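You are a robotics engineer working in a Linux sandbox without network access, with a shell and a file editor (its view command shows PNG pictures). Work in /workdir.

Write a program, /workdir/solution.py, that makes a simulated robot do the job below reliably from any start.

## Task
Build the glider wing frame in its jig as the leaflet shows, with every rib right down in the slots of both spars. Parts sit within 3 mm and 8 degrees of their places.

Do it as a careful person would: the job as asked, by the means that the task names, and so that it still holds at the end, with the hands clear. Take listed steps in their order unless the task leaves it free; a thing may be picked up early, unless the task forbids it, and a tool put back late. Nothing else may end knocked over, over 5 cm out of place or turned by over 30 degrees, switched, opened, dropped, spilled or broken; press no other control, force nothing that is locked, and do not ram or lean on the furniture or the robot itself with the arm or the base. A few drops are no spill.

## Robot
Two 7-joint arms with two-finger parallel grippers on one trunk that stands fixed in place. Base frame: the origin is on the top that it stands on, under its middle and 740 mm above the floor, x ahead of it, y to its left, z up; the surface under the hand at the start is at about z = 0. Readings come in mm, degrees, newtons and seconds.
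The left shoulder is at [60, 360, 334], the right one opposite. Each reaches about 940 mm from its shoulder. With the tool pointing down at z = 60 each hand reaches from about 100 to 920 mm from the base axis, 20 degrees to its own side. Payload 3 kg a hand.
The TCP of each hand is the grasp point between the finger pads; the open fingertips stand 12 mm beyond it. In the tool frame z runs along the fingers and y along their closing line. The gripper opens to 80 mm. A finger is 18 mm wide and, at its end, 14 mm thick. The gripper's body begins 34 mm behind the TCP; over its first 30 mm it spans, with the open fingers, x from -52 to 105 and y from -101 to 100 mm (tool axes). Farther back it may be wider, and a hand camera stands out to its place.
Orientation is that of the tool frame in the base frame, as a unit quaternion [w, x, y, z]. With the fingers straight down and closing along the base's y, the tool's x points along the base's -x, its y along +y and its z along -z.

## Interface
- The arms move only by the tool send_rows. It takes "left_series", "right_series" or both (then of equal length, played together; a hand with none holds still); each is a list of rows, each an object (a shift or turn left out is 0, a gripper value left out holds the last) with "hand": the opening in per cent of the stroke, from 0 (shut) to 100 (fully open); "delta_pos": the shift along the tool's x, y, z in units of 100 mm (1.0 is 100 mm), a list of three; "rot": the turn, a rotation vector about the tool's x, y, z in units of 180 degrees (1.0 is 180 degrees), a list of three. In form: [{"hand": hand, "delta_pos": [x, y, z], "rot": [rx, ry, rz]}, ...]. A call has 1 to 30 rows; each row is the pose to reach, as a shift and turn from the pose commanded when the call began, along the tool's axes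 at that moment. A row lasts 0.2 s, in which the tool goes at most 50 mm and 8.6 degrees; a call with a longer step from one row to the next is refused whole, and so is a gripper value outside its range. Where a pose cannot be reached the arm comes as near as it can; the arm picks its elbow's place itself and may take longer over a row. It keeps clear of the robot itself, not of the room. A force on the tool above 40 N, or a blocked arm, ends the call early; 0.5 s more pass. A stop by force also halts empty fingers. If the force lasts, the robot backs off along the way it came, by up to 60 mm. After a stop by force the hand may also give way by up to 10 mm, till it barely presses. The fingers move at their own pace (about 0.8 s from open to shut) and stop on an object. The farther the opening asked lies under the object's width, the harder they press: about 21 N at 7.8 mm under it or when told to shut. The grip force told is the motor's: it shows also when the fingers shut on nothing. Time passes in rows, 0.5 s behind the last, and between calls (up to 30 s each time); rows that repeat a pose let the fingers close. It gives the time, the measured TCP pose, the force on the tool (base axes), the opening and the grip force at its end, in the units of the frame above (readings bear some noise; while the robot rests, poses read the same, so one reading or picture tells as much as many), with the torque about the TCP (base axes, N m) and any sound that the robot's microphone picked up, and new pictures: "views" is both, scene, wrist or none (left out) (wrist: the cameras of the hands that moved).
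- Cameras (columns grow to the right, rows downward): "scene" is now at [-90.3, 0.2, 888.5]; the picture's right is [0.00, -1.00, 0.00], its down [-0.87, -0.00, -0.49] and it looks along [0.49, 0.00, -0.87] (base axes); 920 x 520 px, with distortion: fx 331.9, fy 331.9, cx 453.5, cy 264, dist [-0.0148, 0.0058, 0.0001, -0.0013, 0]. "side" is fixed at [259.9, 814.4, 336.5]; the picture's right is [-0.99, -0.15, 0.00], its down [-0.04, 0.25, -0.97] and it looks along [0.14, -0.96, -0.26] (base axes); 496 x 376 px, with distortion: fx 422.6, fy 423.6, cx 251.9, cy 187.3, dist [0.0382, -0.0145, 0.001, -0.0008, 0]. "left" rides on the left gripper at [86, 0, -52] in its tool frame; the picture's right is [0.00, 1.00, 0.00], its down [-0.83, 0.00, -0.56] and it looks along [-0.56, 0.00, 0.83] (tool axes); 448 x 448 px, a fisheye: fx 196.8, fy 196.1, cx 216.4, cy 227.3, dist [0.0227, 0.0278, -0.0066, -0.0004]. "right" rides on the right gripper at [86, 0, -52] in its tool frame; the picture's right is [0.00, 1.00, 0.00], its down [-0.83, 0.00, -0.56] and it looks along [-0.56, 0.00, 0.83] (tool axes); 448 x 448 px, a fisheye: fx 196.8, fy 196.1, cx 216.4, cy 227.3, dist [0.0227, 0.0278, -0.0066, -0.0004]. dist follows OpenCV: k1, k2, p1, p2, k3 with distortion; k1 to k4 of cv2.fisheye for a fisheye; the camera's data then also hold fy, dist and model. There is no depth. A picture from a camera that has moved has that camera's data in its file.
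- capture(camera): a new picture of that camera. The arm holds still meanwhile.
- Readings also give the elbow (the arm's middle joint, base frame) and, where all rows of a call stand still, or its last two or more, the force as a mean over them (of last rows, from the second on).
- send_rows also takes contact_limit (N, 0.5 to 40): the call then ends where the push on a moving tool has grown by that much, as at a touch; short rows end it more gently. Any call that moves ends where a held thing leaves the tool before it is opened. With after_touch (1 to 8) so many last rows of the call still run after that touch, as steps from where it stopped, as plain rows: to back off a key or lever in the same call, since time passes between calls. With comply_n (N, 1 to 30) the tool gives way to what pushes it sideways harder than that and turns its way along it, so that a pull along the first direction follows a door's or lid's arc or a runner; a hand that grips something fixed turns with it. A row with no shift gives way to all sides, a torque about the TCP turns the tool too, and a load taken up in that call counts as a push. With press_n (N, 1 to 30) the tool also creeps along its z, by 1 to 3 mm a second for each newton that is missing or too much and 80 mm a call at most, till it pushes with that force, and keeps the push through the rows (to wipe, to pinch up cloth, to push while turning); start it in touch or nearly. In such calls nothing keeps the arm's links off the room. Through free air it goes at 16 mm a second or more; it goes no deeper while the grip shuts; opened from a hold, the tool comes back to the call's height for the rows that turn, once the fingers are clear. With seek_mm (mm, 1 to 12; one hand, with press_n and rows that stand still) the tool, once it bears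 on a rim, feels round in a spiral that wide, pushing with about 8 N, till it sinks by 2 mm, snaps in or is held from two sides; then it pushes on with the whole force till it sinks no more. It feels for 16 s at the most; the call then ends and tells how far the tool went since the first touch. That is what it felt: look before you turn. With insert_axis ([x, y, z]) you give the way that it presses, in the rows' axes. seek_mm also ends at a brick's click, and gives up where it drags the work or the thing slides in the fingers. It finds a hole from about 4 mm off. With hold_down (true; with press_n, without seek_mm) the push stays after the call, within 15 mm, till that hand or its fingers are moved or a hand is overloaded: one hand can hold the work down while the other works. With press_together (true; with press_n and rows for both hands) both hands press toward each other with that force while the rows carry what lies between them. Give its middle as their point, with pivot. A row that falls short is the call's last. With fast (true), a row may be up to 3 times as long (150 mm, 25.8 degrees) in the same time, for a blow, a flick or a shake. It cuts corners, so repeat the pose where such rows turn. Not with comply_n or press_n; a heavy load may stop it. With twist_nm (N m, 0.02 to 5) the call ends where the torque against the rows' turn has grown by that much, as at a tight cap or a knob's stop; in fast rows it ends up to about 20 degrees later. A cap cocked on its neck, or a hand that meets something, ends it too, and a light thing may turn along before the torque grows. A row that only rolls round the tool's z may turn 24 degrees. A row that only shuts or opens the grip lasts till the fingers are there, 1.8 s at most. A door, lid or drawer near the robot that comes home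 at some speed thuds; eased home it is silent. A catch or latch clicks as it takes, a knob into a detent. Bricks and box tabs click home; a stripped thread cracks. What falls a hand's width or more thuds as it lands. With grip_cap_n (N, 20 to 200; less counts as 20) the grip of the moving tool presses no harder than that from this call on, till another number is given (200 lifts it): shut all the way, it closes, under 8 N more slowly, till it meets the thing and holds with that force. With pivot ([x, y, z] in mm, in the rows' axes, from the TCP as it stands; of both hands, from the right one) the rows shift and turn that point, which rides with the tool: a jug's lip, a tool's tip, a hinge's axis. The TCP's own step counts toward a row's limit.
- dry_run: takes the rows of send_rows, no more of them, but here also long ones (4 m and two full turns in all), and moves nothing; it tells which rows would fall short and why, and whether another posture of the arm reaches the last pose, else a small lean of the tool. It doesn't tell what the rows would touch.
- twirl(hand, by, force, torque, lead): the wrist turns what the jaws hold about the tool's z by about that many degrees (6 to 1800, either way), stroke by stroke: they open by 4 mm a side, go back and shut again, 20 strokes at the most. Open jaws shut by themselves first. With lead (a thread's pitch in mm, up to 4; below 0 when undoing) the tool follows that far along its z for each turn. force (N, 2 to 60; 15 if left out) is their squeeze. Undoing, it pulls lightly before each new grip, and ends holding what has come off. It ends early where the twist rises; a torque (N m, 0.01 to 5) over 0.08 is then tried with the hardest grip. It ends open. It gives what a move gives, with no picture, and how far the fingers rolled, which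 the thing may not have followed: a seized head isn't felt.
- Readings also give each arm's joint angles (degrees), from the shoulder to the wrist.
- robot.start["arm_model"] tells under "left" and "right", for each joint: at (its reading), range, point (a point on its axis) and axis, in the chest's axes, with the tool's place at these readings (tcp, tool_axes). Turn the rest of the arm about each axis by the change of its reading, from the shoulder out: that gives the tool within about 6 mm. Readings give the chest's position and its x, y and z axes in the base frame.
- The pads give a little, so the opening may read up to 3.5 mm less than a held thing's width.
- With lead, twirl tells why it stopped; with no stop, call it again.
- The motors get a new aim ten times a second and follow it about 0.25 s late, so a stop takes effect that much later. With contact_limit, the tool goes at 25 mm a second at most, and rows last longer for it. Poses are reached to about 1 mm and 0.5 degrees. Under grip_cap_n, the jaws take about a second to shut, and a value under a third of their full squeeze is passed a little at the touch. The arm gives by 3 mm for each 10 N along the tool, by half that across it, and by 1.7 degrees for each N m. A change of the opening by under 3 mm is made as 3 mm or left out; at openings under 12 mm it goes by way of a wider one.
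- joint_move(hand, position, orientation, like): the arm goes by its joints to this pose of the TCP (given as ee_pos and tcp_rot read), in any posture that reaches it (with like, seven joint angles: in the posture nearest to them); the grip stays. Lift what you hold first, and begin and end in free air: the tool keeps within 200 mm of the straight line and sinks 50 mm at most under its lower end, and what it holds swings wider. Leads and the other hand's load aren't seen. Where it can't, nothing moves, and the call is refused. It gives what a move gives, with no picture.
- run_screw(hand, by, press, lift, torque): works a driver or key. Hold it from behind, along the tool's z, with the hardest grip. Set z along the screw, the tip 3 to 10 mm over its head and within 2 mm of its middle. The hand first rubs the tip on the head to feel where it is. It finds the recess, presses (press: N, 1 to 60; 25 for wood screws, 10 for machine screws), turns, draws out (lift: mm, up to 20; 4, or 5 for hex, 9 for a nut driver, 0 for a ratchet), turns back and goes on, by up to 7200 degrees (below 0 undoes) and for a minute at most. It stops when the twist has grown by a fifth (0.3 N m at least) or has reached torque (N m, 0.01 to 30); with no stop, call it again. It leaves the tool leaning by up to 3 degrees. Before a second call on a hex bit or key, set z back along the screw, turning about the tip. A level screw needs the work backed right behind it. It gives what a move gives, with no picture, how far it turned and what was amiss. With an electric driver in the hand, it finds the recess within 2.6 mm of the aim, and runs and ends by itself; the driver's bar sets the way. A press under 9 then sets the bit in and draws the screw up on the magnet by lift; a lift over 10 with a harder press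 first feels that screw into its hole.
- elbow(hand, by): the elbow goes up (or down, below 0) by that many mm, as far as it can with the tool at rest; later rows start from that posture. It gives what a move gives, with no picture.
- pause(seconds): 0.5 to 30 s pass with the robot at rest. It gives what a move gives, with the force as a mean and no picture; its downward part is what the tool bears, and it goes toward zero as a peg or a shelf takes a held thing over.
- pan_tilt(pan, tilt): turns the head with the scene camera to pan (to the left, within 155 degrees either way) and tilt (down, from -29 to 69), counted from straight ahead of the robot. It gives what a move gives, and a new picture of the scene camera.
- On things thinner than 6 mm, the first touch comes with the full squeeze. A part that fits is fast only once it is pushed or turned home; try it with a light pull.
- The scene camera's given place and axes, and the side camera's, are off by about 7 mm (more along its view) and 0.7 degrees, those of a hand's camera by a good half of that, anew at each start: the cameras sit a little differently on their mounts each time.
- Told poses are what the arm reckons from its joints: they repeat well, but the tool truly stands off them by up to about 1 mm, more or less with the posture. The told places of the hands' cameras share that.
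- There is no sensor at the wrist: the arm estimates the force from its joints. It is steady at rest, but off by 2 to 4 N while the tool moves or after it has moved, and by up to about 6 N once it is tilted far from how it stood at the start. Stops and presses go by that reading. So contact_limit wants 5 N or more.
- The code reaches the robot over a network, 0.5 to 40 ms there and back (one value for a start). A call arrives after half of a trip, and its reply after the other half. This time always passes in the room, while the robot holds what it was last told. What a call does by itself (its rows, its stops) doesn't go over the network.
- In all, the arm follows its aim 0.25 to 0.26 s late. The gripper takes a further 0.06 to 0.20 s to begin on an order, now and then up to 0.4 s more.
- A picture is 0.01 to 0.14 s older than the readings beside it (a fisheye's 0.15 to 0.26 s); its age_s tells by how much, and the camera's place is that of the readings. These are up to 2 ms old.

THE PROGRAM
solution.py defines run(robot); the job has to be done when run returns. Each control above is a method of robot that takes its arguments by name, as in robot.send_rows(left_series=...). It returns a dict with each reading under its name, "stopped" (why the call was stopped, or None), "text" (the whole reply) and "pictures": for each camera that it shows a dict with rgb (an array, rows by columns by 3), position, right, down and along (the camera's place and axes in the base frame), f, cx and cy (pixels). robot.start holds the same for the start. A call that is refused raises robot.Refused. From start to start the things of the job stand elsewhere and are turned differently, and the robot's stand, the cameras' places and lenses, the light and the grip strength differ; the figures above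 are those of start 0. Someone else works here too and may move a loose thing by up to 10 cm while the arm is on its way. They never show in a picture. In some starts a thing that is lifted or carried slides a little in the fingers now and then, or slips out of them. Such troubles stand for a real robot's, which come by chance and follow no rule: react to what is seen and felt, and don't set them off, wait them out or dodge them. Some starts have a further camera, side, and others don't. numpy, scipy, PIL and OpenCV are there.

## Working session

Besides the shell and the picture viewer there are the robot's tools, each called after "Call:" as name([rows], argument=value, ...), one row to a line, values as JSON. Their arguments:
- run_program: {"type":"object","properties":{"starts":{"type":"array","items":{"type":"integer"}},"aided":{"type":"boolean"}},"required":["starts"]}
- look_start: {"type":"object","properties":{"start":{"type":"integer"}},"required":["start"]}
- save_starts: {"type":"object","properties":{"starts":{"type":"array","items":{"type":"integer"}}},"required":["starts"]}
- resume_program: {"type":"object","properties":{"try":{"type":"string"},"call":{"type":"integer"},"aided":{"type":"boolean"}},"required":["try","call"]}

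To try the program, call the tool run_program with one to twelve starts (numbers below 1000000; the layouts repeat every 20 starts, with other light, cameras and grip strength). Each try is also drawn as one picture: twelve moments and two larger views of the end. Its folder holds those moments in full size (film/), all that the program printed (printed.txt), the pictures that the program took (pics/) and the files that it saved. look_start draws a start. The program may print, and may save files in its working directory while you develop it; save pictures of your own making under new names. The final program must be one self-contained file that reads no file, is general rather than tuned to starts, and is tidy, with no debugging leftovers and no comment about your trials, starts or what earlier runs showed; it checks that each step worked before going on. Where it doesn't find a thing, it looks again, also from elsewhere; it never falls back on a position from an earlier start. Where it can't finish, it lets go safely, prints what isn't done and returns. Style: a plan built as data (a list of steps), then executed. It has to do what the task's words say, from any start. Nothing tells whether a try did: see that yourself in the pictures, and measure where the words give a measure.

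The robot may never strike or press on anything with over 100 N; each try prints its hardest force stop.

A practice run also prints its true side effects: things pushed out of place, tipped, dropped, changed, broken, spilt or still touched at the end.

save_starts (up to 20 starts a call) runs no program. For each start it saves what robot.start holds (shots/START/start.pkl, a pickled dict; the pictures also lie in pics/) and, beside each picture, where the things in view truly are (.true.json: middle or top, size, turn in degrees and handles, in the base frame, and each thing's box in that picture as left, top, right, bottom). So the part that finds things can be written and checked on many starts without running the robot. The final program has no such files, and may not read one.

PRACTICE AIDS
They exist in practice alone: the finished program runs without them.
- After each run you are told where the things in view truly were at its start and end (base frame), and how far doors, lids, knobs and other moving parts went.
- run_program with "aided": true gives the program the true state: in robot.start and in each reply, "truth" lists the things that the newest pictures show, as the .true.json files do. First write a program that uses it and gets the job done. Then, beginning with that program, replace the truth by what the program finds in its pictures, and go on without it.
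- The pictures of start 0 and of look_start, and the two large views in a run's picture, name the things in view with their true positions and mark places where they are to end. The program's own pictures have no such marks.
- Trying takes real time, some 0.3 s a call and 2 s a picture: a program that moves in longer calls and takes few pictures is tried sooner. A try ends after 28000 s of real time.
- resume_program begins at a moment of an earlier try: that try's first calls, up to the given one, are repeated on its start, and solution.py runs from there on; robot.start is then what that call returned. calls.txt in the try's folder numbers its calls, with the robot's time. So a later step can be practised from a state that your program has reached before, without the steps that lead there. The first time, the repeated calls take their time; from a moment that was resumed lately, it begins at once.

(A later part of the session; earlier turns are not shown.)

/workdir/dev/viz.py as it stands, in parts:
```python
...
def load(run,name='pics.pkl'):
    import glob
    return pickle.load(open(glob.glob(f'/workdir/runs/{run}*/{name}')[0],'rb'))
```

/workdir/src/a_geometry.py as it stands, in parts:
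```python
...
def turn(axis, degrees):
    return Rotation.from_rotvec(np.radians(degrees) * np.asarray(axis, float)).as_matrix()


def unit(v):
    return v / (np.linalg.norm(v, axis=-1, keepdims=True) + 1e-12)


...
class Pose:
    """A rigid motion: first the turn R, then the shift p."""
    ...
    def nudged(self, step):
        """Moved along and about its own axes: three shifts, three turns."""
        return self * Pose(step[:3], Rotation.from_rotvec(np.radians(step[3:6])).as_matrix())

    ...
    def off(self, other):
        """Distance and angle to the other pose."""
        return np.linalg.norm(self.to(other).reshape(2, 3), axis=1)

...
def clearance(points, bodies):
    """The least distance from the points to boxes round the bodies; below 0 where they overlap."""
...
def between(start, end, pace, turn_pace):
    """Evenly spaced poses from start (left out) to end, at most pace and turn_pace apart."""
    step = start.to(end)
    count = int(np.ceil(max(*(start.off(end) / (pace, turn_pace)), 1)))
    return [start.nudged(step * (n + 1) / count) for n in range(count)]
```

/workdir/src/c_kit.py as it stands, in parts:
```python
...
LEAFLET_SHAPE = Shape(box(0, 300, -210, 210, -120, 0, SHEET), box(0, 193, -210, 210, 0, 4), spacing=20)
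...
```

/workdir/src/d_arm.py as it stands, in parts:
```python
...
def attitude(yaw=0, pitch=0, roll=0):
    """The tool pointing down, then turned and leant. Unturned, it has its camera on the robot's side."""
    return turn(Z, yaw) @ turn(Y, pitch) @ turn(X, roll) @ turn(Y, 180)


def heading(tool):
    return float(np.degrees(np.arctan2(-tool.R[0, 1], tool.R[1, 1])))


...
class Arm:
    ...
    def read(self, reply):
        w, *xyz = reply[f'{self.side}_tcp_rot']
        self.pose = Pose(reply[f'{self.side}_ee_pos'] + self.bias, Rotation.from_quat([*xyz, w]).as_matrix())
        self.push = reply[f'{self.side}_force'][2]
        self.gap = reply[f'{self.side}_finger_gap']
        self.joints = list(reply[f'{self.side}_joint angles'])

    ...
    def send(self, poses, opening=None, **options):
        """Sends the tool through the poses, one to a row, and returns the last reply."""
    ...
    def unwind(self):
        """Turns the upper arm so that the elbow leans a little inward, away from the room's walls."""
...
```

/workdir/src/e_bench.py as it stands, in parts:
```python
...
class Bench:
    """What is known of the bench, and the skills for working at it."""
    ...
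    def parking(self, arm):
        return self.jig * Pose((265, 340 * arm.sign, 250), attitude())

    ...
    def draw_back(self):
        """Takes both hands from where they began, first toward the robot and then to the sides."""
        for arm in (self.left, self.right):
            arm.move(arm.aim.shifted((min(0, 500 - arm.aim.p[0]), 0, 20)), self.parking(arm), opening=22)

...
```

```bash
cd /workdir && cat dev/log.py dev/res.py dev/mk.py dev/dv.py; cat dev/t21.py; cat dev/o_slide.py
```

```text
# ---- dev logging (not part of the final program)
import pickle, time, traceback
np.set_printoptions(suppress=True, precision=2, linewidth=220)
_F = None; _ev = []; _T = [0.0]
def LOG(*a):
    print('%6.1f' % _T[0], *a, file=_F, flush=True)
def _p(pose): return '%s%s' % (pose.p.round(1), np.degrees(Rotation.from_matrix(pose.R).as_euler('xyz')).round(1))
class Spy:
    def __init__(s, robot):
        s.r, s.start, s.Refused, s.known, s.n, s.trace = robot, robot.start, robot.Refused, [], 0, None; s.see(robot.start)
    def see(s, r):
        from scipy.optimize import linear_sum_assignment as lsa
        T = [t for t in (r.get('truth') or []) if any(w in t['name'] for w in ('spar', 'rib', 'tube', 'saddle', 'leaflet', 'carton'))]
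        pairs = {}
        if T and s.known:
            C = np.array([[np.linalg.norm(np.array(t['centre']) - k['centre']) + (1e5 if k['name'] != t['name'] else 0) + 20 * abs(max(k['size']) - max(t['size'])) for k in s.known] for t in T])
            pairs = {i: j for i, j in zip(*lsa(C)) if C[i, j] < 1e4}
        for i, t in enumerate(T):
            if i not in pairs: s.known.append(dict(t)); continue
            k = s.known[pairs[i]]; c = np.array(t['centre'])
            if np.linalg.norm(c - k['centre']) > 2.5 or abs(t['tilt'] - k['tilt']) > 5:
                near = min(np.linalg.norm(c - r[h + '_ee_pos']) for h in ('left', 'right')) if 'left_ee_pos' in r else 0
                if near > 60 or t['tilt'] > 30: LOG('   !! moved', t['name'], k['centre'], k['yaw'], '->', t['centre'], t['yaw'], t['tilt'])
                k.update(t)
    def __getattr__(s, name):
        def f(**kw):
            r = getattr(s.r, name)(**kw); s.n += 1; _T[0] = r.get('t', _T[0]); s.see(r)
            extra = [l for l in r['text'].split('\n') if any(w in l for w in ('leant', 'short', 'sound', 'thud', 'heard', 'left the', 'slid', 'slip', 'click')) and 'truth' not in l]
            if extra or r['stopped']: LOG('   ## call', s.n, r['stopped'], extra)
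            for h in ('left', 'right'):
                if h + '_series' in kw or kw.get('hand') == h: print(s.n, h, r['t'], r[h + '_ee_pos'], r[h + '_tcp_rot'], 'elbow', r[h + '_elbow'], r[h + '_joint angles'], r[h + '_force'], r[h + '_finger_gap'], file=_G)
            if getattr(s, 'trace', None) is not None: s.trace.append(r)
            return r
        return f
def _wrap(owner, name, after):
    old = owner[name] if isinstance(owner, dict) else getattr(owner, name)
    def new(*a, **k):
        out = old(*a, **k); after(out, *a, **k); return out
    owner.__setitem__(name, new) if isinstance(owner, dict) else setattr(owner, name, new)
_views = []
def _keep(v):
    if not any(v is w for w in _views): _views.append(v)
    return [i for i, w in enumerate(_views) if w is v][0]
def _kname(shape): return next((k.name for k in KINDS if shape is k.shape), 'frame')
def _refined(out, shape, pose, views, others, freedom, *a):
    LOG('    refine', _kname(shape), 'v', [_keep(v) for v in views], _p(out[0]), 'step', pose.to(out[0]), 'share %.2f' % out[1])
    _ev.append((_kname(shape), [_keep(v) for v in views], (pose.p, pose.R), (out[0].p, out[0].R), [(_kname(s), p.p, p.R) for s, p in others if _kname(s) != 'frame']))
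_wrap(globals(), 'refine', _refined)
_wrap(globals(), 'fit_lines', lambda out, lines, pose, views, *a: LOG('    lines v', [_keep(v) for v in views], _p(out[0]), 'step', pose.to(out[0]), 'share %.2f' % out[1]))
_wrap(Bench, 'plan_grasp', lambda g, *a, **k: LOG('    grasp', g and (_p(g.tool * Pose(R=turn(Y, 180))), g.opening)))
_wrap(Bench, 'take', lambda o, b, arm, kind, g, **k: LOG('  took', kind.name, 'gap', arm.gap, 'slip', g.held.to(arm.held), 'call', b.robot.n))
_wrap(Bench, 'check', lambda o, b, arm, kind, seat: LOG('  check', kind.name, 'off %.1f' % o))
_wrap(Bench, 'level', lambda o, b, arm, seat: LOG('  level', arm.source.held.to(arm.held)))
_wrap(Bench, 'line_up', lambda home, b, arm, *a: LOG('  home', _p(home * Pose(R=turn(Y, 180))), 'gap', arm.gap, 'call', b.robot.n))
_wrap(Bench, 'take_stock', lambda o, b, *a: [LOG('  stock', k.name, [(*p.p[:2].round().tolist(), round(p.yaw)) for p in b.loose[k][:4]]) for k in KINDS if b.missing(k)])
_wrap(Bench, 'find_leaflet', lambda o, b: LOG('  leaflet', _p(b.leaflet)))
_wrap(Arm, 'correct', lambda o, arm, sh: LOG('  bias', arm.bias, 'mount', _p(arm.mount)))
_press = Arm.press; _presses = []
def _press2(arm, home, goal, force):
    arm.robot.trace = tr = []; f0 = arm.push; rows = []; send = arm.send
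    def spy(poses, *a, **k):
        r = send(poses, *a, **k); rows.append((arm.pose.p, poses[-1].p, r[arm.side + '_force'])); return r
    arm.send = spy
    try: h = _press(arm, home, goal, force)
    finally: arm.robot.trace = None; del arm.send
    _presses.append((arm.side, arm.kind and arm.kind.name, home.p, np.array(rows)))
    P = [np.array(r[arm.side + '_ee_pos']) + arm.bias - home.p for r in tr]
    LOG('    press %.0f,%.0f -> %.1f |' % (home.p[0], home.p[1], h), ' '.join('%.1f/%.0f' % (p[2], r[arm.side + '_force'][2] - f0) for p, r in zip(P, tr)), '| xy', P[-2][:2] if len(P) > 1 else '')
    return h
Arm.press = _press2
_init = Trouble.__init__
def _tr(self, text): LOG('TROUBLE', text); _init(self, text)
Trouble.__init__ = _tr
_states = {}
_pp = lambda p: p and (p.p.tolist(), p.R.tolist())
def _state(b, name):
    seats = [a.get('seat') for _, _, a in PLAN]
    return dict(name=name, jig=_pp(b.jig), leaflet=_pp(b.leaflet), head_error=_pp(b.head_error), loose=[[_pp(p) for p in b.loose[k]] for k in KINDS],
        seated=[[i for i, s in enumerate(seats) if s is seat][0] for _, seat in b.seated], emptied=[(_kname(s), _pp(p)) for s, p in b.emptied], last=b.last_arm.side,
        arms=[dict(bias=a.bias.tolist(), mount=_pp(a.mount), aim=_pp(a.aim)) for a in (b.left, b.right)])
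def _restore(S):
    global PLAN
    full = PLAN
    def init(b, robot):
        up = lambda t: t and Pose(*t)
        b.robot, b.jig, b.leaflet, b.head_error = robot, up(S['jig']), up(S['leaflet']), up(S['head_error'])
        b.loose = {k: [up(p) for p in l] for k, l in zip(KINDS, S['loose'])}
        b.seated = [(full[i][2]['kind'], full[i][2]['seat']) for i in S['seated']]
        b.emptied = [(next(k.shape for k in KINDS if k.name == n), up(p)) for n, p in S['emptied']]
        for side, d in zip(('left', 'right'), S['arms']):
            a = Arm.__new__(Arm); a.robot, a.side, a.sign = robot, side, 1 if side == 'left' else -1; a.shoulder = np.array([60, 360 * a.sign, 334])
            a.bias, a.mount, a.aim, a.kind, a.held, a.source = np.array(d['bias']), up(d['mount']), up(d['aim']), None, None, None
            a.read(robot.start); setattr(b, side, a)
        b.last_arm = getattr(b, S['last'])
    Bench.__init__ = init
    first = [n for n, _, _ in full].index(S['name'])
    PLAN = [(n, s if first <= i < first + S.get('steps', 99) else (lambda b, **k: None), a) for i, (n, s, a) in enumerate(full)]
def _named(name, skill):
    def f(b, **k):
        LOG('STEP', name, 'call', b.robot.n, 'cpu %.0f' % time.process_time()); _states[b.robot.n] = _state(b, name)
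        return getattr(b, skill.__name__)(**k)
    return f
_NAMES = {n: getattr(Bench, n) for n in dir(Bench) if callable(getattr(Bench, n))}
def _skill(s):
    return s
PLAN = [(n, _named(n, s), a) for n, s, a in PLAN]
_run = run
def run(robot):
    global _F, _G
    _F, _G = open('log.txt', 'w'), open('trace.txt', 'w', buffering=1)
    try: _run(Spy(robot))
    except Exception: LOG(traceback.format_exc()); raise
    finally:
        LOG('END cpu %.0f' % time.process_time())
        pickle.dump(dict(presses=_presses, states=_states, ev=_ev, views=[dict(rgb=v.rgb, p=v.pose.p, R=v.pose.R, focal=v.focal, centre=v.centre, dist=v.dist, fisheye=v.fisheye,
            tool=(v.covers[0][1].p, v.covers[0][1].R, 2 * (-v.covers[0][0].prisms[0].high[1] + 0.3)) if v.covers else None) for v in _views]), open('dev.pkl', 'wb'))
# python dev/res.py RUN CALL [STEPS]: dev build that resumes at the step begun at this call
import sys,glob,pickle,subprocess
subprocess.run(['python','/workdir/dev/mk.py','log.py'])
S=pickle.load(open(glob.glob(f'/workdir/runs/{sys.argv[1]}*/dev.pkl')[0],'rb'))['states'][int(sys.argv[2])]
if len(sys.argv)>3: S['steps']=int(sys.argv[3])
open('/workdir/solution.py','a').write('\n_restore(%r)\n'%S+''.join(open('/workdir/dev/'+f).read() for f in sys.argv[4:])); print(S['name'])
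import glob,sys
def src(upto='z'):
    return ''.join(open(f).read() for f in sorted(glob.glob('/workdir/src/?_*.py')) if f.split('/')[-1][0]<=upto)
if __name__=='__main__':
    s=src()
    if len(sys.argv)>1: s+='\n\n'+''.join(open('/workdir/dev/'+f).read() for f in sys.argv[1:])
    open('/workdir/solution.py','w').write(s.rstrip('\n')+'\n'); print(len(s.split('\n')),'lines')
import sys,glob,pickle; sys.path.insert(0,'/workdir/dev')
import mk
from viz import save
exec(mk.src('f'))
np.set_printoptions(suppress=True,precision=2,linewidth=200)
KN={k.name:k for k in KINDS}
def loadrun(run):
    D=pickle.load(open(sorted(glob.glob(f'/workdir/runs/{run}*/dev.pkl'))[0],'rb')); V=[]
    for d in D['views']:
        v=View(dict(position=d['p'],right=d['R'][:,0],down=d['R'][:,1],along=d['R'][:,2],f=d['focal'][0],fy=d['focal'][1],cx=d['centre'][0],cy=d['centre'][1],dist=d['dist'],model='fisheye' if d['fisheye'] else '',rgb=d['rgb']))
        if d['tool']: v.tool=Pose(*d['tool'][:2]); v.gap=d['tool'][2]; v.covers=[(hand_cover(v.gap),v.tool)]
        V.append(v)
    EV=[(n,vs,Pose(*a),Pose(*b),[(KN[k].shape,Pose(p,R)) for k,p,R in o]) for n,vs,a,b,o in D['ev']]
    return V,EV
def draw(v,items=(),k=2,gain=1.0,others=[],im=None,crop=None):
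    im=np.clip(cv2.resize(v.rgb if im is None else im,None,fx=k,fy=k,interpolation=cv2.INTER_CUBIC)*gain,0,255).astype(np.uint8)
    for (shape,pose),col in zip(items,[(255,0,0),(0,255,0),(0,255,255),(255,0,255)]*9):
        px,_,_,rim,_=seen_edges(shape,pose,v,others)
        for p in px: cv2.circle(im,tuple(((p+.5)*k-.5).round().astype(int).tolist()),0 if k<3 else 1,col,-1)
    if crop: im=im[crop[0]*k:crop[1]*k,crop[2]*k:crop[3]*k]
    return np.ascontiguousarray(im[::-1,::-1]) if v.fisheye else im
def like(v,paint,masks=[]): return np.repeat((255*v.likeness(paint)*(.25+.75*v.uncovered(masks))+40*(1-v.uncovered(masks)))[...,None],3,2).astype(np.uint8)
def P(pose): return '%s%s' % (pose.p.round(1), np.degrees(Rotation.from_matrix(pose.R).as_euler('xyz')).round(1))
from t19 import *
V,EV=loadrun('043_start27')
def pegs(at, gap, along, z0, z1, frame=Pose()):
    return [box(along - 8, along + 8, *sorted((at + s * gap / 2, at + s * (gap / 2 + 5))), z0, z1, frame) for s in (-1, 1)]
def rack(half_span, rail, height, slots, peg, bar):
    reach=max(slots)+14
    P=[box(-half_span, half_span, bar - 6, bar + 6, 0, 3)]
    for x in (-half_span, half_span):
        P+=[box(x - rail, x + rail, -reach, reach, 0, height)]+[p for at,gap in slots.items() for p in pegs(at,gap,x,height,peg)]
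    return Shape(*P)
SR=rack(120,10,10,{-36:8,0:8,36:11},18,-18); RR=rack(50,9,8,{-45:8.5,0:8.5,45:8.5},14,-22.5)
JP=Shape(*[p for x in (0,62) for y in (-120,120) for p in pegs(-x,6.5,y,0,8,ACROSS)],*[box(x-6,x+6,*sorted((s*171,s*177)),0,8) for x in (0,62) for s in (-1,1)])
def z(v,shape,pose,at,r=42,k=7):
    c=v.project([at])[0].astype(int).clip(r,447-r); return draw(v,[(shape,pose)],k,1.4,crop=(max(0,c[1]-r),c[1]+r,max(0,c[0]-r),c[0]+r))
sp=Pose((485,-55,0),turn(Z,90)); rp=Pose((368,245,0)); J=Pose((255,-55,9))
save([[z(V[37],SR,sp,(470,65,10)),z(V[37],SR,sp,(520,65,10)),z(V[36],SR,sp,(485,-175,10))],[z(V[31],RR,rp,(318,220,10)),z(V[30],RR,rp,(418,220,10)),z(V[12],JP,J,(255,80,10))],[z(V[2],JP,J,(255,90,10)),z(V[4],JP,J,(317,90,10)),z(V[8],JP,J,(317,-200,10))]])

def run(robot):
    last = {}
    class R:
        start, Refused = robot.start, robot.Refused
        def __getattr__(s, n):
            def f(**k):
                r = getattr(robot, n)(**k); last['r'] = r; return r
            return f
    last['r'] = robot.start
    b = Bench(R()); T = robot.start['truth']
    Y0 = [t for t in T if t['name'] == 'main spar'][0]['centre'][1]
    b.jig = Pose((255, Y0, 9)); b.leaflet = Pose((550, Y0, 0)); b.draw_back()
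    last['r'] = robot.pan_tilt(pan=0, tilt=62)
    arm = b.left; out = []
    def rib(near):
        ts = [t for t in last['r']['truth'] if t['name'] == 'wing rib']
        t = min(ts, key=lambda t: np.linalg.norm(np.array(t['centre']) - near)); return np.array(t['centre'], float), t['tilt']
    n = 0
    for y in (255,):
        while n < 10:
            n += 1
            c, _ = rib((371, Y0 + y, 23))
            tool = Pose((c[0] - 6, c[1], 22), attitude())
            arm.move(tool.shifted(100 * Z), tool.shifted(45 * Z), opening=20); arm.move(tool, pace=10, contact_limit=12); arm.grip(0)
            off = lambda: rib(arm.pose.p)[0] - arm.pose.p
            o0 = off(); rec = []
            for goal, pace in ((tool.shifted(15 * Z), 5), (tool.shifted(45 * Z), 15), (tool.shifted((-110, -y, 70)), 30), (tool.shifted((-110, -y, 45)), 8), (tool.shifted(70 * Z), 30)):
                try: arm.move(goal, pace=pace)
                except Trouble as e: rec.append('T')
                d = off() - o0; rec.append('%.0f' % d[2] + ('(%.0f,%.0f)' % (d[0], rib(arm.pose.p)[1]) if abs(d[0]) > 2 or rib(arm.pose.p)[1] > 2 else ''))
                if arm.gap < 2: break
            if any(r not in ('0', '-0', '1', '-1') for r in rec): out.append('#%d: %s' % (n, ' '.join(rec)))
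            if arm.gap < 2:
                out.append('DROP'); arm.move(arm.aim.shifted(50 * Z), opening=20); break
            home = tool.shifted(-d)
            arm.send(between(arm.aim, home.shifted(20 * Z), 10, 8), contact_limit=10); arm.send(between(arm.aim, home, 4, 8), contact_limit=10); arm.grip(20); arm.move(home.shifted(50 * Z))
            if rib(arm.pose.p)[1] > 8: out.append('#%d fell at set-down' % n); break
    print(n, 'lifts;', ' | '.join(out))
```

View /workdir/start0/pics/000_scene.png

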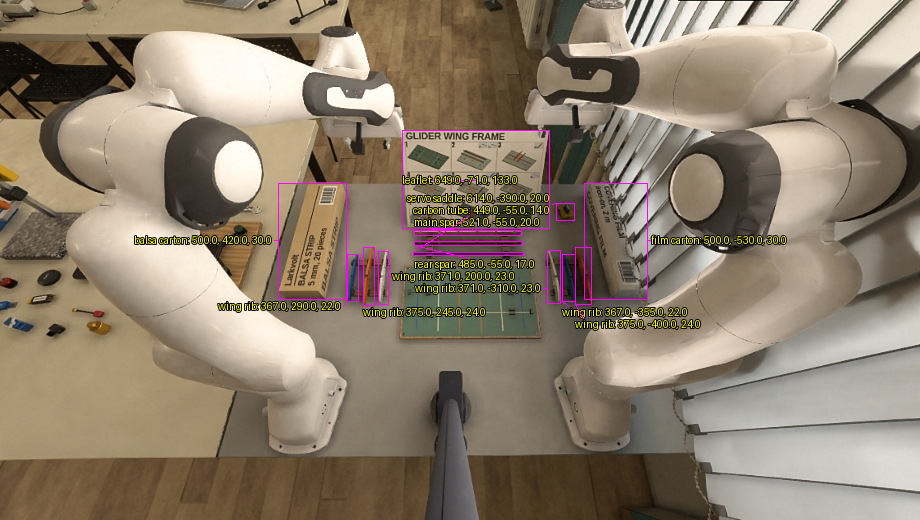

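```bash
cd /workdir && ls runs | tail -30 && grep -n "call 6[5-9]\|STEP servo\|STEP hands" runs/043_start25/log.txt | head -20; sed -n '/^65[5-9] /p;/^66[0-9] /p;/^68[8-9] /p;/^69[0-9] /p' runs/043_start25/trace.txt | cut -c1-220; ls runs/043_start25 runs/043_start25/film
```

```text
038_start19
039_start19
040_start19
041_start19
042_start1
043_start22
043_start23
043_start24
043_start25
043_start26
043_start27
044_start26
045_start22
045_start24
045_start26
045_start28
045_start29
045_start30
045_start31
045_start32
045_start33
045_start34
045_start35
045_start36
046_start0
046_start19
046_start23
046_start25
046_start27
046_start8
51: 118.1   home [254.5 -54.9  29.7][  0.   -0.4 -90. ] gap 4.3 call 65
244: 910.2 STEP servo saddle astride the rear spar call 658 cpu 50
259: 931.0    ## call 666 None ['the right forearm leant on something, up to 9 N']
260: 935.0   took servo saddle gap 12.4 slip [-0.04  0.   -0.01  0.   -0.21  0.  ] call 669
263: 943.4   home [316.7 -53.5  41.4][  0.1 -19.4  90. ] gap 12.4 call 672
268: 962.2 STEP hands clear call 689 cpu 54
269: 967.0    ## call 691 stopped in row 10 (right hand): the arm was blocked (forearm on something outside); the commanded pose is now the measured one ['the right forearm leant on something, up to 22 N']
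271: 967.9    ## call 692 stopped in row 1 (right hand): the arm was blocked (forearm on something outside); the commanded pose is now the measured one ['the right forearm leant on something, up to 38 N']
273: 968.7    ## call 693 stopped in row 1 (right hand): the arm was blocked (forearm on something outside); the commanded pose is now the measured one ['the right forearm leant on something, up to 40 N']
275: 969.7    ## call 694 stopped in row 1 (right hand): the arm was blocked (forearm on something outside); the commanded pose is now the measured one ['the right forearm leant on something, up to 43 N']
277: 969.7 STEP hands clear call 694 cpu 54
278: 971.1    ## call 695 None ['the right forearm leant on something, up to 14 N']
655 left 904.6 [276.8, -55.8, 43.1] [-0.001, 0.708, 0.706, 0.001] elbow [265.0, 260.3, 568.1] [11.8, 32.6, 43.2, 137.6, -52.9, 27.7, 9.6] [-1.8, 1.6, 0.3] 13.0
656 left 906.1 [276.9, -56.4, 92.9] [-0.001, 0.707, 0.707, 0.0] elbow [234.8, 283.1, 598.1] [3.6, 25.4, 53.6, 140.4, -42.2, 31.0, 2.2] [-1.6, 2.6, 0.6] 13.0
657 left 909.3 [272.7, -52.1, 99.4] [-0.124, 0.001, 0.992, -0.002] elbow [217.0, 273.9, 607.1] [8.5, 21.7, 48.6, 139.5, -7.6, 33.9, 62.6] [-0.1, 1.6, -0.1] 13.0
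658 left 910.2 [272.8, -52.5, 99.5] [-0.124, 0.001, 0.992, -0.001] elbow [217.0, 273.9, 607.1] [8.6, 21.7, 48.5, 139.4, -7.7, 34.0, 62.7] [-0.7, 1.7, 0.1] 13.0
659 left 913.0 [519.9, 285.3, 259.0] [-0.001, 0.001, 1.0, -0.002] elbow [89.9, 320.9, 657.1] [-26.9, -10.2, 35.8, 139.7, 8.2, 49.1, 2.9] [-0.5, 1.7, -0.9] 13.0
660 left 914.2 [520.3, 284.8, 259.0] [-0.001, 0.001, 1.0, -0.001] elbow [92.8, 336.1, 658.1] [-12.7, -8.9, 21.8, 139.7, 4.5, 48.7, 5.7] [-1.1, 2.9, 0.8] 13.0
661 right 918.9 [547.1, -352.8, 125.8] [0.001, 0.966, -0.26, -0.001] elbow [200.8, -340.2, 628.1] [16.8, 11.4, -15.3, 139.9, 5.8, 29.5, -153.2] [1.3, -1.7, 1.8] 34.1
662 right 919.8 [547.0, -352.4, 126.1] [0.001, 0.966, -0.259, -0.001] elbow [199.9, -339.9, 628.0] [16.8, 11.3, -15.3, 139.9, 5.8, 29.5, -153.2] [1.3, -1.4, 1.8] 34.1
663 right 926.7 [673.7, -341.9, 79.0] [-0.088, 0.843, -0.509, -0.147] elbow [316.9, -328.0, 533.1] [12.1, 38.3, -15.9, 102.4, 33.3, 55.7, -141.9] [-0.2, -0.5, 0.3] 34.1
664 right 927.6 [673.7, -342.0, 78.9] [-0.089, 0.843, -0.51, -0.147] elbow [316.9, -328.0, 533.1] [12.1, 38.3, -15.9, 102.5, 33.3, 55.6, -141.9] [-0.2, -0.5, 0.5] 34.1
665 right 928.5 [673.7, -342.1, 77.6] [-0.093, 0.843, -0.509, -0.149] elbow [318.0, -328.8, 532.0] [11.7, 38.4, -15.6, 102.4, 33.7, 55.7, -142.4] [-0.3, -0.3, 0.8] 34.1
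666 right 931.0 [673.7, -342.7, 33.4] [-0.093, 0.843, -0.509, -0.149] elbow [335.0, -330.0, 508.0] [10.2, 43.4, -13.6, 100.9, 35.2, 52.2, -144.1] [-0.1, -1.5, 0.8] 34.1
667 right 932.7 [673.8, -341.9, 33.2] [-0.089, 0.843, -0.51, -0.147] elbow [334.1, -329.0, 508.0] [10.6, 43.4, -13.8, 101.0, 34.9, 52.1, -143.6] [-0.1, -1.4, 1.0] 12.4
668 right 934.0 [673.3, -341.8, 48.2] [-0.088, 0.843, -0.509, -0.148] elbow [329.0, -328.9, 517.0] [10.8, 41.6, -14.1, 101.7, 34.1, 53.1, -142.9] [-0.8, -0.2, 0.2] 12.4
669 right 935.0 [673.4, -343.0, 78.9] [-0.09, 0.843, -0.509, -0.151] elbow [317.9, -331.9, 533.0] [10.7, 38.2, -14.6, 102.3, 32.6, 55.9, -141.6] [-1.3, 0.8, 0.0] 12.4
688 right 961.3 [441.8, -4.2, 80.5] [-0.112, -0.379, 0.917, -0.046] elbow [182.9, -183.1, 578.7] [62.4, 27.2, -19.2, 121.7, 11.6, 47.1, -9.8] [-2.4, -0.1, 1.7] 19.5
689 right 962.2 [441.5, -4.0, 80.6] [-0.111, -0.381, 0.917, -0.046] elbow [183.1, -183.0, 580.1] [62.4, 27.1, -19.2, 121.9, 11.6, 46.8, -9.9] [-2.6, -0.3, 1.7] 19.5
690 right 964.3 [447.6, 2.0, 114.6] [-0.111, -0.381, 0.917, -0.046] elbow [176.1, -195.9, 591.0] [62.6, 24.0, -19.8, 120.4, 9.7, 51.3, -8.7] [-0.1, -1.0, -0.6] 19.5
691 right 967.0 [513.8, -375.1, 250.1] [-0.008, -0.02, 1.0, 0.001] elbow [90.1, -411.9, 655.0] [43.5, -12.8, -45.2, 141.7, -12.0, 49.0, 4.8] [0.6, -0.3, 1.7] 19.5
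692 right 967.9 [514.5, -379.4, 251.1] [-0.007, -0.018, 1.0, -0.004] elbow [90.1, -411.9, 655.0] [43.1, -12.8, -45.1, 141.5, -12.6, 49.1, 5.1] [-0.3, 0.0, 2.0] 19.5
693 right 968.7 [516.1, -383.3, 252.6] [-0.006, -0.012, 1.0, -0.004] elbow [90.1, -411.9, 655.0] [42.7, -12.6, -45.2, 141.2, -12.5, 49.1, 5.2] [-0.9, -0.3, 1.6] 19.5
694 right 969.7 [516.9, -387.5, 253.5] [-0.005, -0.008, 1.0, -0.005] elbow [91.1, -410.9, 655.0] [42.3, -12.5, -45.3, 141.0, -12.6, 49.2, 5.2] [-0.2, 0.0, 1.4] 19.5
695 right 971.1 [517.0, -387.5, 253.6] [-0.006, -0.009, 1.0, -0.005] elbow [92.0, -381.0, 658.0] [17.8, -9.5, -20.9, 141.2, -5.4, 48.5, -0.3] [0.4, 0.1, 0.9] 19.5
runs/043_start25:
calls.txt
dev.pkl
film
film.png
log.txt
pics
printed.txt
solution.py
trace.txt

runs/043_start25/film:
00_0s.png
01_32s.png
02_70s.png
03_105s.png
04_149s.png
05_236s.png
06_326s.png
07_500s.png
08_588s.png
09_687s.png
10_845s.png
11_971s.png
```

```bash
cd /workdir && python - <<'E'
import pickle,glob,numpy as np
S=pickle.load(open(sorted(glob.glob('shots/*/start.pkl'))[0],'rb'))
m=S['arm_model']['left']
print(type(m), m.keys() if isinstance(m,dict) else '')
import pprint; pprint.pprint(m,width=200)
E
cat > dev/o_hand.py <<'E'

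def run(robot):
    b = Bench(robot); b.jig = Pose((255, -55, 9)); b.leaflet = Pose((550, -55, 0)); b.draw_back()
    L, R = b.left, b.right
    def go(arm, *goals, **k):
        poses = [p for s, e in zip((arm.aim, *goals), goals) for p in between(s, e, 30, 8)]
        r = arm.send(poses, **k); e = arm.aim.off(arm.pose) if not r['stopped'] else goals[-1].off(arm.pose)
        txt = [l for l in r['text'].split('\n') if any(w in l for w in ('short', 'itself', 'limit', 'leant'))]
        print('  ', arm.side, 'off', e.round(1), r['stopped'], txt, 'q', np.round(arm.joints), 'elbow', r[arm.side + '_elbow'])
        arm.aim = arm.pose if e[0] > 3 else arm.aim
    for name, x0, mk in (
        ('x-axis, left near', 330, lambda s, d: Pose((330 - s * d / 2, 0, 140), turn(X, -45 * s) @ attitude(0 if s > 0 else 179.9))),
        ('x-axis, both cameras near', 330, lambda s, d: Pose((330 - s * d / 2, 0, 140), turn(X, -45 * s) @ attitude(0))),
        ('y-axis, left points home', 330, lambda s, d: Pose((330, s * d / 2, 140), turn(Y, 45 * s) @ attitude(-90 * s))),
        ('y-axis, 30/60', 330, lambda s, d: Pose((330, s * d / 2, 140), turn(Y, 30 if s > 0 else -60) @ attitude(-90 * s)))):
        print(name)
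        go(L, Pose((400, 200, 220), attitude(-30)), mk(1, 110), opening=30)
        t = mk(-1, 110)
        go(R, Pose((400, -250, 220), attitude(60)), t.nudged((0, 0, -80, 0, 0, 0)), opening=30); go(R, t, contact_limit=10)
        for d in (90, 75, 62):
            print(' d', d); go(R, mk(-1, 2 * d - 110), contact_limit=10)
        robot.capture(camera='scene')
        go(R, R.aim.nudged((0, 0, -80, 0, 0, 0)), Pose((400, -250, 220), attitude(60)), b.parking(R)); R.unwind()
        go(L, Pose((400, 200, 220), attitude(-30)), b.parking(L)); L.unwind()
E
python dev/mk.py o_hand.py
```

```text
<class 'dict'> dict_keys(['at', 'range', 'point', 'axis', 'slides', 'tcp', 'tool_axes'])
{'at': [8.74, 12.41, 4.82, 112.23, -1.27, 55.44, 14.12],
 'axis': [[0.0, 0.0, -1.0], [0.152, 0.9884, 0.0], [-0.2125, 0.0327, -0.9766], [0.2326, 0.9724, -0.0181], [-0.7982, 0.2015, 0.5678], [0.2448, 0.9696, 0.0001], [0.0006, -0.0002, 1.0]],
 'point': [[60.0, 360.0, 0.0], [60.0, 360.0, 0.0], [127.1, 349.7, 308.6], [205.4, 330.6, 291.0], [557.8, 243.5, 140.8], [557.8, 243.5, 140.8], [643.0, 222.0, 33.8]],
 'range': [[-164.0, 164.0], [-99.0, 99.0], [-164.0, 164.0], [6.0, 174.0], [-164.0, 164.0], [-33.0, 179.0], [-209.0, 119.0]],
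 'slides': [False, False, False, False, False, False, False],
 'tcp': [643.0, 222.1, -66.2],
 'tool_axes': [[-1.0, 0.0008, 0.0006], [0.0008, 1.0, 0.0002], [-0.0006, 0.0002, -1.0]]}
1289 lines
```

```bash
cd /workdir && python - <<'E'
import pickle,glob,numpy as np
S=pickle.load(open(sorted(glob.glob('shots/*/start.pkl'))[0],'rb'))
import pprint; pprint.pprint(S['arm_model']['right'],width=200)
import re
for side in ('left','right'):
    q=[]
    for f in glob.glob('runs/0[34]*/trace.txt'):
        for l in open(f):
            if l.split()[1]==side:
                g=re.findall(r'\[([^\]]*)\]',l); q.append([float(v) for v in g[3].split(',')])
    q=np.array(q); print(side,q.min(0),q.max(0))
E
```

```text
{'at': [4.82, 2.63, 3.26, 115.6, -0.17, 61.75, 8.11],
 'axis': [[0.0, 0.0, 1.0], [-0.0841, 0.9965, 0.0], [0.0458, 0.0039, 0.9989], [-0.1406, 0.9901, 0.0026], [0.8721, 0.1251, -0.473], [-0.142, 0.9899, 0.0], [0.0004, 0.0001, -1.0]],
 'point': [[60.0, -360.0, 0.0], [60.0, -360.0, 0.0], [74.5, -358.8, 315.7], [156.1, -347.2, 311.9], [529.6, -293.9, 203.0], [529.6, -293.9, 203.0], [616.8, -281.4, 96.0]],
 'range': [[-164.0, 164.0], [-99.0, 99.0], [-164.0, 164.0], [6.0, 174.0], [-164.0, 164.0], [-33.0, 179.0], [-209.0, 119.0]],
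 'slides': [False, False, False, False, False, False, False],
 'tcp': [616.8, -281.3, -4.0],
 'tool_axes': [[-1.0, -0.0009, -0.0004], [-0.0009, 1.0, 0.0001], [0.0004, 0.0001, -1.0]]}
left [-79.3 -21.7 -12.8  57.8 -84.6   3.8 -40.6] [ 63.9  63.5  95.3 167.7  52.9  74.5 118.7]
right [ -62.5  -14.   -45.3   83.8  -55.7  -11.8 -153.2] [ 67.5  45.9  66.7 169.3 102.3  61.1  83.6]
```

Call:
run_program(starts=[0], aided=true)

```text
start 0: the program ran to its end; ended at 105 s after 41 calls; force stops 0; side effects: none; picture: runs/047_start0/film.png
truly, at the start (base frame, mm): main spar middle [521.0, -55.0, 20.0], turned -90.0 degrees; rear spar middle [485.0, -55.0, 17.0], turned -90.0 degrees; wing rib middle [367.0, 290.0, 22.0], turned -90.0 degrees; wing rib middle [375.0, 245.0, 24.0], turned -90.0 degrees; wing rib middle [371.0, 200.0, 23.0], turned -90.0 degrees; wing rib middle [371.0, -310.0, 23.0], turned -90.0 degrees; wing rib middle [367.0, -355.0, 22.0], turned -90.0 degrees; wing rib middle [375.0, -400.0, 24.0], turned -90.0 degrees; carbon tube middle [449.0, -55.0, 14.0], turned -90.0 degrees; servo saddle middle [614.0, -390.0, 20.0], turned -166.0 degrees; leaflet middle [649.0, -71.0, 133.0], turned -90.0 degrees; balsa carton middle [500.0, 420.0, 30.0], turned 0.0 degrees; film carton middle [500.0, -530.0, 30.0], turned 180.0 degrees
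truly, at the end (base frame, mm): main spar middle [521.0, -55.0, 20.0], turned -90.0 degrees; rear spar middle [485.0, -55.0, 17.0], turned -90.0 degrees; wing rib middle [367.0, 290.0, 22.0], turned -90.0 degrees; wing rib middle [375.0, 245.0, 24.0], turned -90.0 degrees; wing rib middle [371.0, 200.0, 23.0], turned -90.0 degrees; wing rib middle [371.0, -310.0, 23.0], turned -90.0 degrees; wing rib middle [367.0, -355.0, 22.0], turned -90.0 degrees; wing rib middle [375.0, -400.0, 24.0], turned -90.0 degrees; carbon tube middle [449.0, -55.0, 14.0], turned -90.0 degrees; servo saddle middle [614.0, -390.0, 20.0], turned -166.0 degrees; balsa carton middle [500.0, 420.0, 30.0], turned 0.0 degrees; leaflet middle [649.0, -71.0, 133.0], turned -90.0 degrees; film carton middle [500.0, -530.0, 30.0], turned 180.0 degrees; clip-in motor middle [525.0, 666.0, 35.0], turned -90.0 degrees
ne [] q [ 19.  17.  19. 130.  22.  73. -65.] elbow [209.0, 280.9, 613.8]
   right off [425.8  98.3] stopped in row 2 (right hand): the arm was blocked (forearm on something outside); the commanded pose is now the measured one ['the right forearm leant on something, up to 67 N'] q [ 37. -12. -41. 141. -11.  49.   4.] elbow [89.0, -406.1, 656.0]
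   right off [353.5  85.6] stopped in row 3 (right hand): the arm was blocked (forearm on something outside); the commanded pose is now the measured one ['the right forearm leant on something, up to 43 N'] q [ 32. -15. -31. 150. -19.  41.   6.] elbow [69.0, -404.1, 658.1]
 d 90
   right off [0.9 0.3] None [] q [ 42.   0.  16. 154. -94.  37.  54.] elbow [105.9, -287.9, 648.9]
 d 75
   right off [0.2 0.4] None [] q [ 42.   2.  17. 152. -93.  38.  53.] elbow [112.0, -281.0, 647.1]
 d 62
   right off [1.2 0.4] None [] q [ 43.   4.  17. 151. -91.  39.  52.] elbow [116.1, -275.0, 643.9]
   right off [286.5  71.6] stopped in row 11 (right hand): the arm was blocked (forearm on something outside); the commanded pose is now the measured one ['the right forearm leant on something, up to 38 N'] q [ 43. -27. -10. 168. -31.  31. -11.] elbow [18.9, -418.9, 652.9]
   left off [1.8 0.5] None [] q [ -5.  -9.  14. 140.   3.  49.   7.] elbow [93.9, 343.1, 658.0]
y-axis, 30/60
   left off [0.4 0.3] None [] q [ 22.   9.  19. 139.  20.  58. -63.] elbow [164.9, 288.1, 634.9]
   right off [177.8  54.5] stopped in row 3 (right hand): the arm was blocked (forearm on something outside); the commanded pose is now the measured one ['the right forearm leant on something, up to 34 N'] q [ 39. -27. -11. 167. -21.  33. -21.] elbow [15.0, -415.9, 653.0]
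   right off [0.7 0.3] None [] q [  18.    3.   46.  158. -104.   55.   67.] elbow [110.1, -280.8, 647.0]
 d 90
   right off [0.4 0.2] None [] q [  19.    6.   47.  156. -103.   57.   66.] elbow [123.9, -275.1, 643.0]
 d 75
   right off [0.4 0.2] None [] q [  20.    8.   47.  153. -102.   59.   65.] elbow [134.1, -269.8, 639.0]
 d 62
   right off [0.5 0.2] None [] q [  20.   10.   47.  151. -101.   60.   64.] elbow [142.9, -265.0, 635.1]
   right off [212.9  62. ] stopped in row 14 (right hand): the arm was blocked (forearm on something outside); the commanded pose is now the measured one ['the right forearm leant on something, up to 38 N'] q [ 33. -26. -13. 164. -13.  38. -31.] elbow [15.9, -411.9, 653.0]
   left off [2.8 0.4] None [] q [ -3.  -9.  12. 140.   3.  48.   7.] elbow [92.9, 344.1, 659.0]
```

```bash
cd /workdir && cut -c1-250 runs/047_start0/printed.txt; ls runs/047_start0/pics
```

```text
x-axis, left near
   left off [0.8 0.1] None [] q [ 52.  -1.   6. 156. 122.  26. -59.] elbow [101.2, 294.0, 651.0]
   right off [86.4 55.4] stopped in row 19 (right hand): the arm was blocked (forearm on something outside); the commanded pose is now the measured one ['the right forearm leant on something, up to 63 N'] q [  68.  -22.  -38.  170.   18.    4. -113.]
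   right off [155.   55.2] stopped in row 1 (right hand): the arm was blocked; the commanded pose is now the measured one ['the right forearm leant on something, up to 35 N'] q [  68.  -22.  -38.  170.   18.    4. -113.] elbow [86.0, -432.0, 650.9]
 d 90
   right off [146.9  55.1] stopped in row 1 (right hand): the arm was blocked (forearm on something outside); the commanded pose is now the measured one ['the right forearm leant on something, up to 33 N'] q [  70.  -21.  -37.  169.   19.    3. -111.
 d 75
   right off [141.3  51.8] stopped in row 1 (right hand): the arm was blocked (forearm on something outside); the commanded pose is now the measured one ['the right forearm leant on something, up to 31 N'] q [  76.  -21.  -43.  169.   20.    1. -115.
 d 62
   right off [143.8  51.2] stopped in row 1 (right hand): the arm was blocked; the commanded pose is now the measured one ['the right forearm leant on something, up to 32 N'] q [  77.  -21.  -43.  169.   20.    1. -116.] elbow [102.0, -429.1, 650.0]
   right off [309.8 130.2] stopped in row 2 (right hand): the arm was blocked; the commanded pose is now the measured one ['the right forearm leant on something, up to 41 N'] q [  75.  -21.  -42.  169.   19.    2. -115.] elbow [98.1, -430.0, 651.1]
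   left off [1.1 0.3] None [] q [  8.  -8.   1. 140.   0.  49.   9.] elbow [96.1, 353.1, 659.0]
x-axis, both cameras near
   left off [0.9 0.3] None [] q [ 35.  -1.  22. 156. 122.  26. -59.] elbow [99.2, 294.0, 651.0]
   right off [0.3 0.3] None [] q [ 34.  -7.   3. 154.  87.  34. -39.] elbow [93.1, -332.1, 658.0]
   right off [0.5 0.2] None [] q [ 38.   8.   7. 145. 102.  30. -50.] elbow [152.1, -276.9, 635.9]
 d 90
   right off [0.4 0.3] None [] q [ 38.   6.   8. 147. 105.  30. -52.] elbow [141.9, -280.0, 640.1]
 d 75
   right off [0.5 0.3] None [] q [ 39.   5.   9. 149. 108.  29. -53.] elbow [135.0, -282.0, 642.0]
 d 62
   right off [0.6 0.3] None [] q [ 40.   4.  10. 150. 110.  28. -54.] elbow [129.2, -283.9, 644.0]
   right off [1.  0.5] None [] q [ -6.  -9.   2. 140.   1.  49.  -5.] elbow [92.9, -361.0, 659.2]
   left off [0.9 0.2] None [] q [ -6.  -9.  15. 140.   3.  49.   7.] elbow [94.1, 341.8, 658.0]
y-axis, left points home
   left off [0.5 0.2] None [] q [ 19.  17.  19. 130.  22.  73. -65.] elbow [209.0, 280.9, 613.8]
   right off [425.8  98.3] stopped in row 2 (right hand): the arm was blocked (forearm on something outside); the commanded pose is now the measured one ['the right forearm leant on something, up to 67 N'] q [ 37. -12. -41. 141. -11.  49.   4.] elbow
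   right off [353.5  85.6] stopped in row 3 (right hand): the arm was blocked (forearm on something outside); the commanded pose is now the measured one ['the right forearm leant on something, up to 43 N'] q [ 32. -15. -31. 150. -19.  41.   6.] elbow
 d 90
   right off [0.9 0.3] None [] q [ 42.   0.  16. 154. -94.  37.  54.] elbow [105.9, -287.9, 648.9]
 d 75
   right off [0.2 0.4] None [] q [ 42.   2.  17. 152. -93.  38.  53.] elbow [112.0, -281.0, 647.1]
 d 62
   right off [1.2 0.4] None [] q [ 43.   4.  17. 151. -91.  39.  52.] elbow [116.1, -275.0, 643.9]
   right off [286.5  71.6] stopped in row 11 (right hand): the arm was blocked (forearm on something outside); the commanded pose is now the measured one ['the right forearm leant on something, up to 38 N'] q [ 43. -27. -10. 168. -31.  31. -11.] elbo
   left off [1.8 0.5] None [] q [ -5.  -9.  14. 140.   3.  49.   7.] elbow [93.9, 343.1, 658.0]
y-axis, 30/60
   left off [0.4 0.3] None [] q [ 22.   9.  19. 139.  20.  58. -63.] elbow [164.9, 288.1, 634.9]
   right off [177.8  54.5] stopped in row 3 (right hand): the arm was blocked (forearm on something outside); the commanded pose is now the measured one ['the right forearm leant on something, up to 34 N'] q [ 39. -27. -11. 167. -21.  33. -21.] elbow
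   right off [0.7 0.3] None [] q [  18.    3.   46.  158. -104.   55.   67.] elbow [110.1, -280.8, 647.0]
 d 90
   right off [0.4 0.2] None [] q [  19.    6.   47.  156. -103.   57.   66.] elbow [123.9, -275.1, 643.0]
 d 75
   right off [0.4 0.2] None [] q [  20.    8.   47.  153. -102.   59.   65.] elbow [134.1, -269.8, 639.0]
 d 62
   right off [0.5 0.2] None [] q [  20.   10.   47.  151. -101.   60.   64.] elbow [142.9, -265.0, 635.1]
   right off [212.9  62. ] stopped in row 14 (right hand): the arm was blocked (forearm on something outside); the commanded pose is now the measured one ['the right forearm leant on something, up to 38 N'] q [ 33. -26. -13. 164. -13.  38. -31.] elbo
   left off [2.8 0.4] None [] q [ -3.  -9.  12. 140.   3.  48.   7.] elbow [92.9, 344.1, 659.0]
000_left.json
000_left.png
000_right.json
000_right.png
000_scene.json
000_scene.png
000_side.json
000_side.png
011_scene.json
011_scene.png
025_scene.json
025_scene.png
039_scene.json
039_scene.png
051_scene.json
051_scene.png
```

```bash
cd /workdir && cp -r src /tmp/src_bak5 && cat > dev/t22.py <<'E'
from dv import *
import re
rows=[]
for d in sorted(glob.glob('/workdir/runs/0[34]*/')):
    try: L=open(d+'log.txt').read(); D=pickle.load(open(d+'dev.pkl','rb'))
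    except Exception: continue
    st=[s for s in D.get('states',{}).values() if s['leaflet']]
    if not st: continue
    leaf=Pose(*st[-1]['leaflet'])
    leant={int(m) for m in re.findall(r'## call (\d+) .*leant',L)}
    for l in open(d+'trace.txt'):
        w=l.split(); g=[[float(v) for v in s.split(',')] for s in re.findall(r'\[([^\]]*)\]',l)]
        q=g[1]; tool=Pose(g[0],Rotation.from_quat(q[1:]+q[:1]).as_matrix()); s=1 if w[1]=='left' else -1
        sh=np.array([60,360*s,334]); fl=tool((0,0,-210)); ax=tool.R[:,2]
        to=sh-fl; wr=fl+88*unit(to-(to@ax)*ax)
        v=wr-sh; span=np.linalg.norm(v)
        q2=90-np.degrees(np.arcsin(v[2]/span)+np.arccos(np.clip((326.6**2+span**2-392.8**2)/(2*326.6*span),-1,1)))-14.6
        az=np.degrees(np.arctan2(*(tool.p-sh)[1::-1])); tau=(s*(heading(tool)-az)+225)%360-225
        rows.append((d.split('/')[-2],int(w[0]),s,clearance([wr],[(LEAFLET_SHAPE,leaf)]),int(w[0]) in leant,q2,g[3][1],tau,g[3][6],g[2][1]*s-360,g[3][2]*s,span,tool.p.round()))
rows.sort(key=lambda r:r[3])
seen=set()
for r in rows:
    if (r[0],r[4]) not in seen and len(seen)<14: seen.add((r[0],r[4])); print(r[0],r[1],r[2],'wrist-leaflet %.0f'%r[3],r[4],r[-1])
A=np.array([r[5:12] for r in rows])
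print('q2 est range',A[:,0].min(),'err',np.percentile(A[:,1]-A[:,0],[0,5,50,95,100]),'tau',A[:,2].min(),A[:,2].max(),'q7-tau',np.percentile(A[:,3]-A[:,2],[0,5,50,95,100]),'span',A[:,6].min(),A[:,6].max())
for s in (1,-1):
    seen=set()
    for r in sorted([r for r in rows if r[2]==s],key=lambda r:-r[9]):
        if r[0] not in seen and len(seen)<7: seen.add(r[0]); print(r[0],r[1],s,'elbow out %.0f'%r[9],r[4],'q2 %.0f/%.0f q3 %.0f'%(r[5],r[6],r[10]),r[-1])
seen=set()
for r in sorted(rows,key=lambda r:r[5]):
    if r[0] not in seen and len(seen)<7: seen.add(r[0]); print(r[0],r[1],r[2],'q2 %.0f/%.0f'%(r[5],r[6]),r[-1])
E
cd dev && python t22.py
```

```text
043_start24 75 -1 wrist-leaflet 107 True [ 781. -367.  107.]
043_start25 667 -1 wrist-leaflet 137 False [ 674. -342.   33.]
043_start25 666 -1 wrist-leaflet 139 True [ 674. -343.   33.]
043_start23 631 -1 wrist-leaflet 143 False [ 651. -337.   34.]
042_start1 46 -1 wrist-leaflet 148 False [ 644. -340.   33.]
036_start19 759 -1 wrist-leaflet 156 False [ 628. -228.   17.]
036_start14 581 -1 wrist-leaflet 157 False [ 632. -456.   74.]
043_start24 73 1 wrist-leaflet 158 False [746. 286.  88.]
043_start26 73 1 wrist-leaflet 159 False [733. 254.  82.]
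036_start12 698 -1 wrist-leaflet 167 False [ 617. -383.   36.]
036_start19 765 -1 wrist-leaflet 171 True [ 636. -237.   67.]
038_start19 55 1 wrist-leaflet 187 False [519. -59.  77.]
043_start27 54 1 wrist-leaflet 189 False [508. -58.  81.]
043_start22 52 1 wrist-leaflet 190 False [ 511. -102.   86.]
q2 est range -11.525181169655587 err [-12.91   0.23   2.03   7.69  13.16] tau -224.8806931109999 128.7120585201326 q7-tau [-97.12 -18.    -0.76  33.61 343.48] span 233.5538250739877 692.0708251830675
043_start24 73 1 elbow out 3 False q2 51/52 q3 14 [746. 286.  88.]
036_start12 349 1 elbow out -1 False q2 -9/-8 q3 -5 [519. 285. 259.]
036_start19 518 1 elbow out -4 False q2 -8/-8 q3 -4 [523. 282. 257.]
037_start19 1 1 elbow out -4 False q2 -8/-8 q3 -3 [520. 283. 258.]
043_start26 2 1 elbow out -6 False q2 -9/-8 q3 2 [520. 293. 259.]
038_start1 2 1 elbow out -6 False q2 -11/-10 q3 3 [509. 292. 259.]
036_start1 2 1 elbow out -6 False q2 -11/-10 q3 3 [508. 292. 259.]
036_start14 581 -1 elbow out 62 False q2 33/34 q3 -10 [ 632. -456.   74.]
043_start25 691 -1 elbow out 52 True q2 -9/-13 q3 45 [ 514. -375.  250.]
036_start19 766 -1 elbow out 48 False q2 27/32 q3 -34 [ 636. -241.  102.]
042_start1 70 -1 elbow out 44 False q2 -9/-12 q3 40 [ 521. -394.  258.]
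043_start23 656 -1 elbow out 38 False q2 -9/-11 q3 35 [ 520. -394.  259.]
043_start22 532 -1 elbow out 36 False q2 -7/-9 q3 37 [ 525. -443.  258.]
043_start27 536 -1 elbow out 35 False q2 -9/-10 q3 34 [ 522. -394.  257.]
038_start1 3 -1 q2 -12/-11 [ 507. -388.  258.]
036_start1 3 -1 q2 -12/-11 [ 508. -388.  259.]
036_start12 3 -1 q2 -11/-10 [ 514. -388.  259.]
043_start22 3 -1 q2 -10/-10 [ 505. -458.  259.]
038_start19 24 -1 q2 -10/-10 [ 516. -397.  259.]
041_start19 1 -1 q2 -10/-10 [ 516. -397.  259.]
036_start19 455 -1 q2 -10/-10 [ 518. -396.  260.]
```

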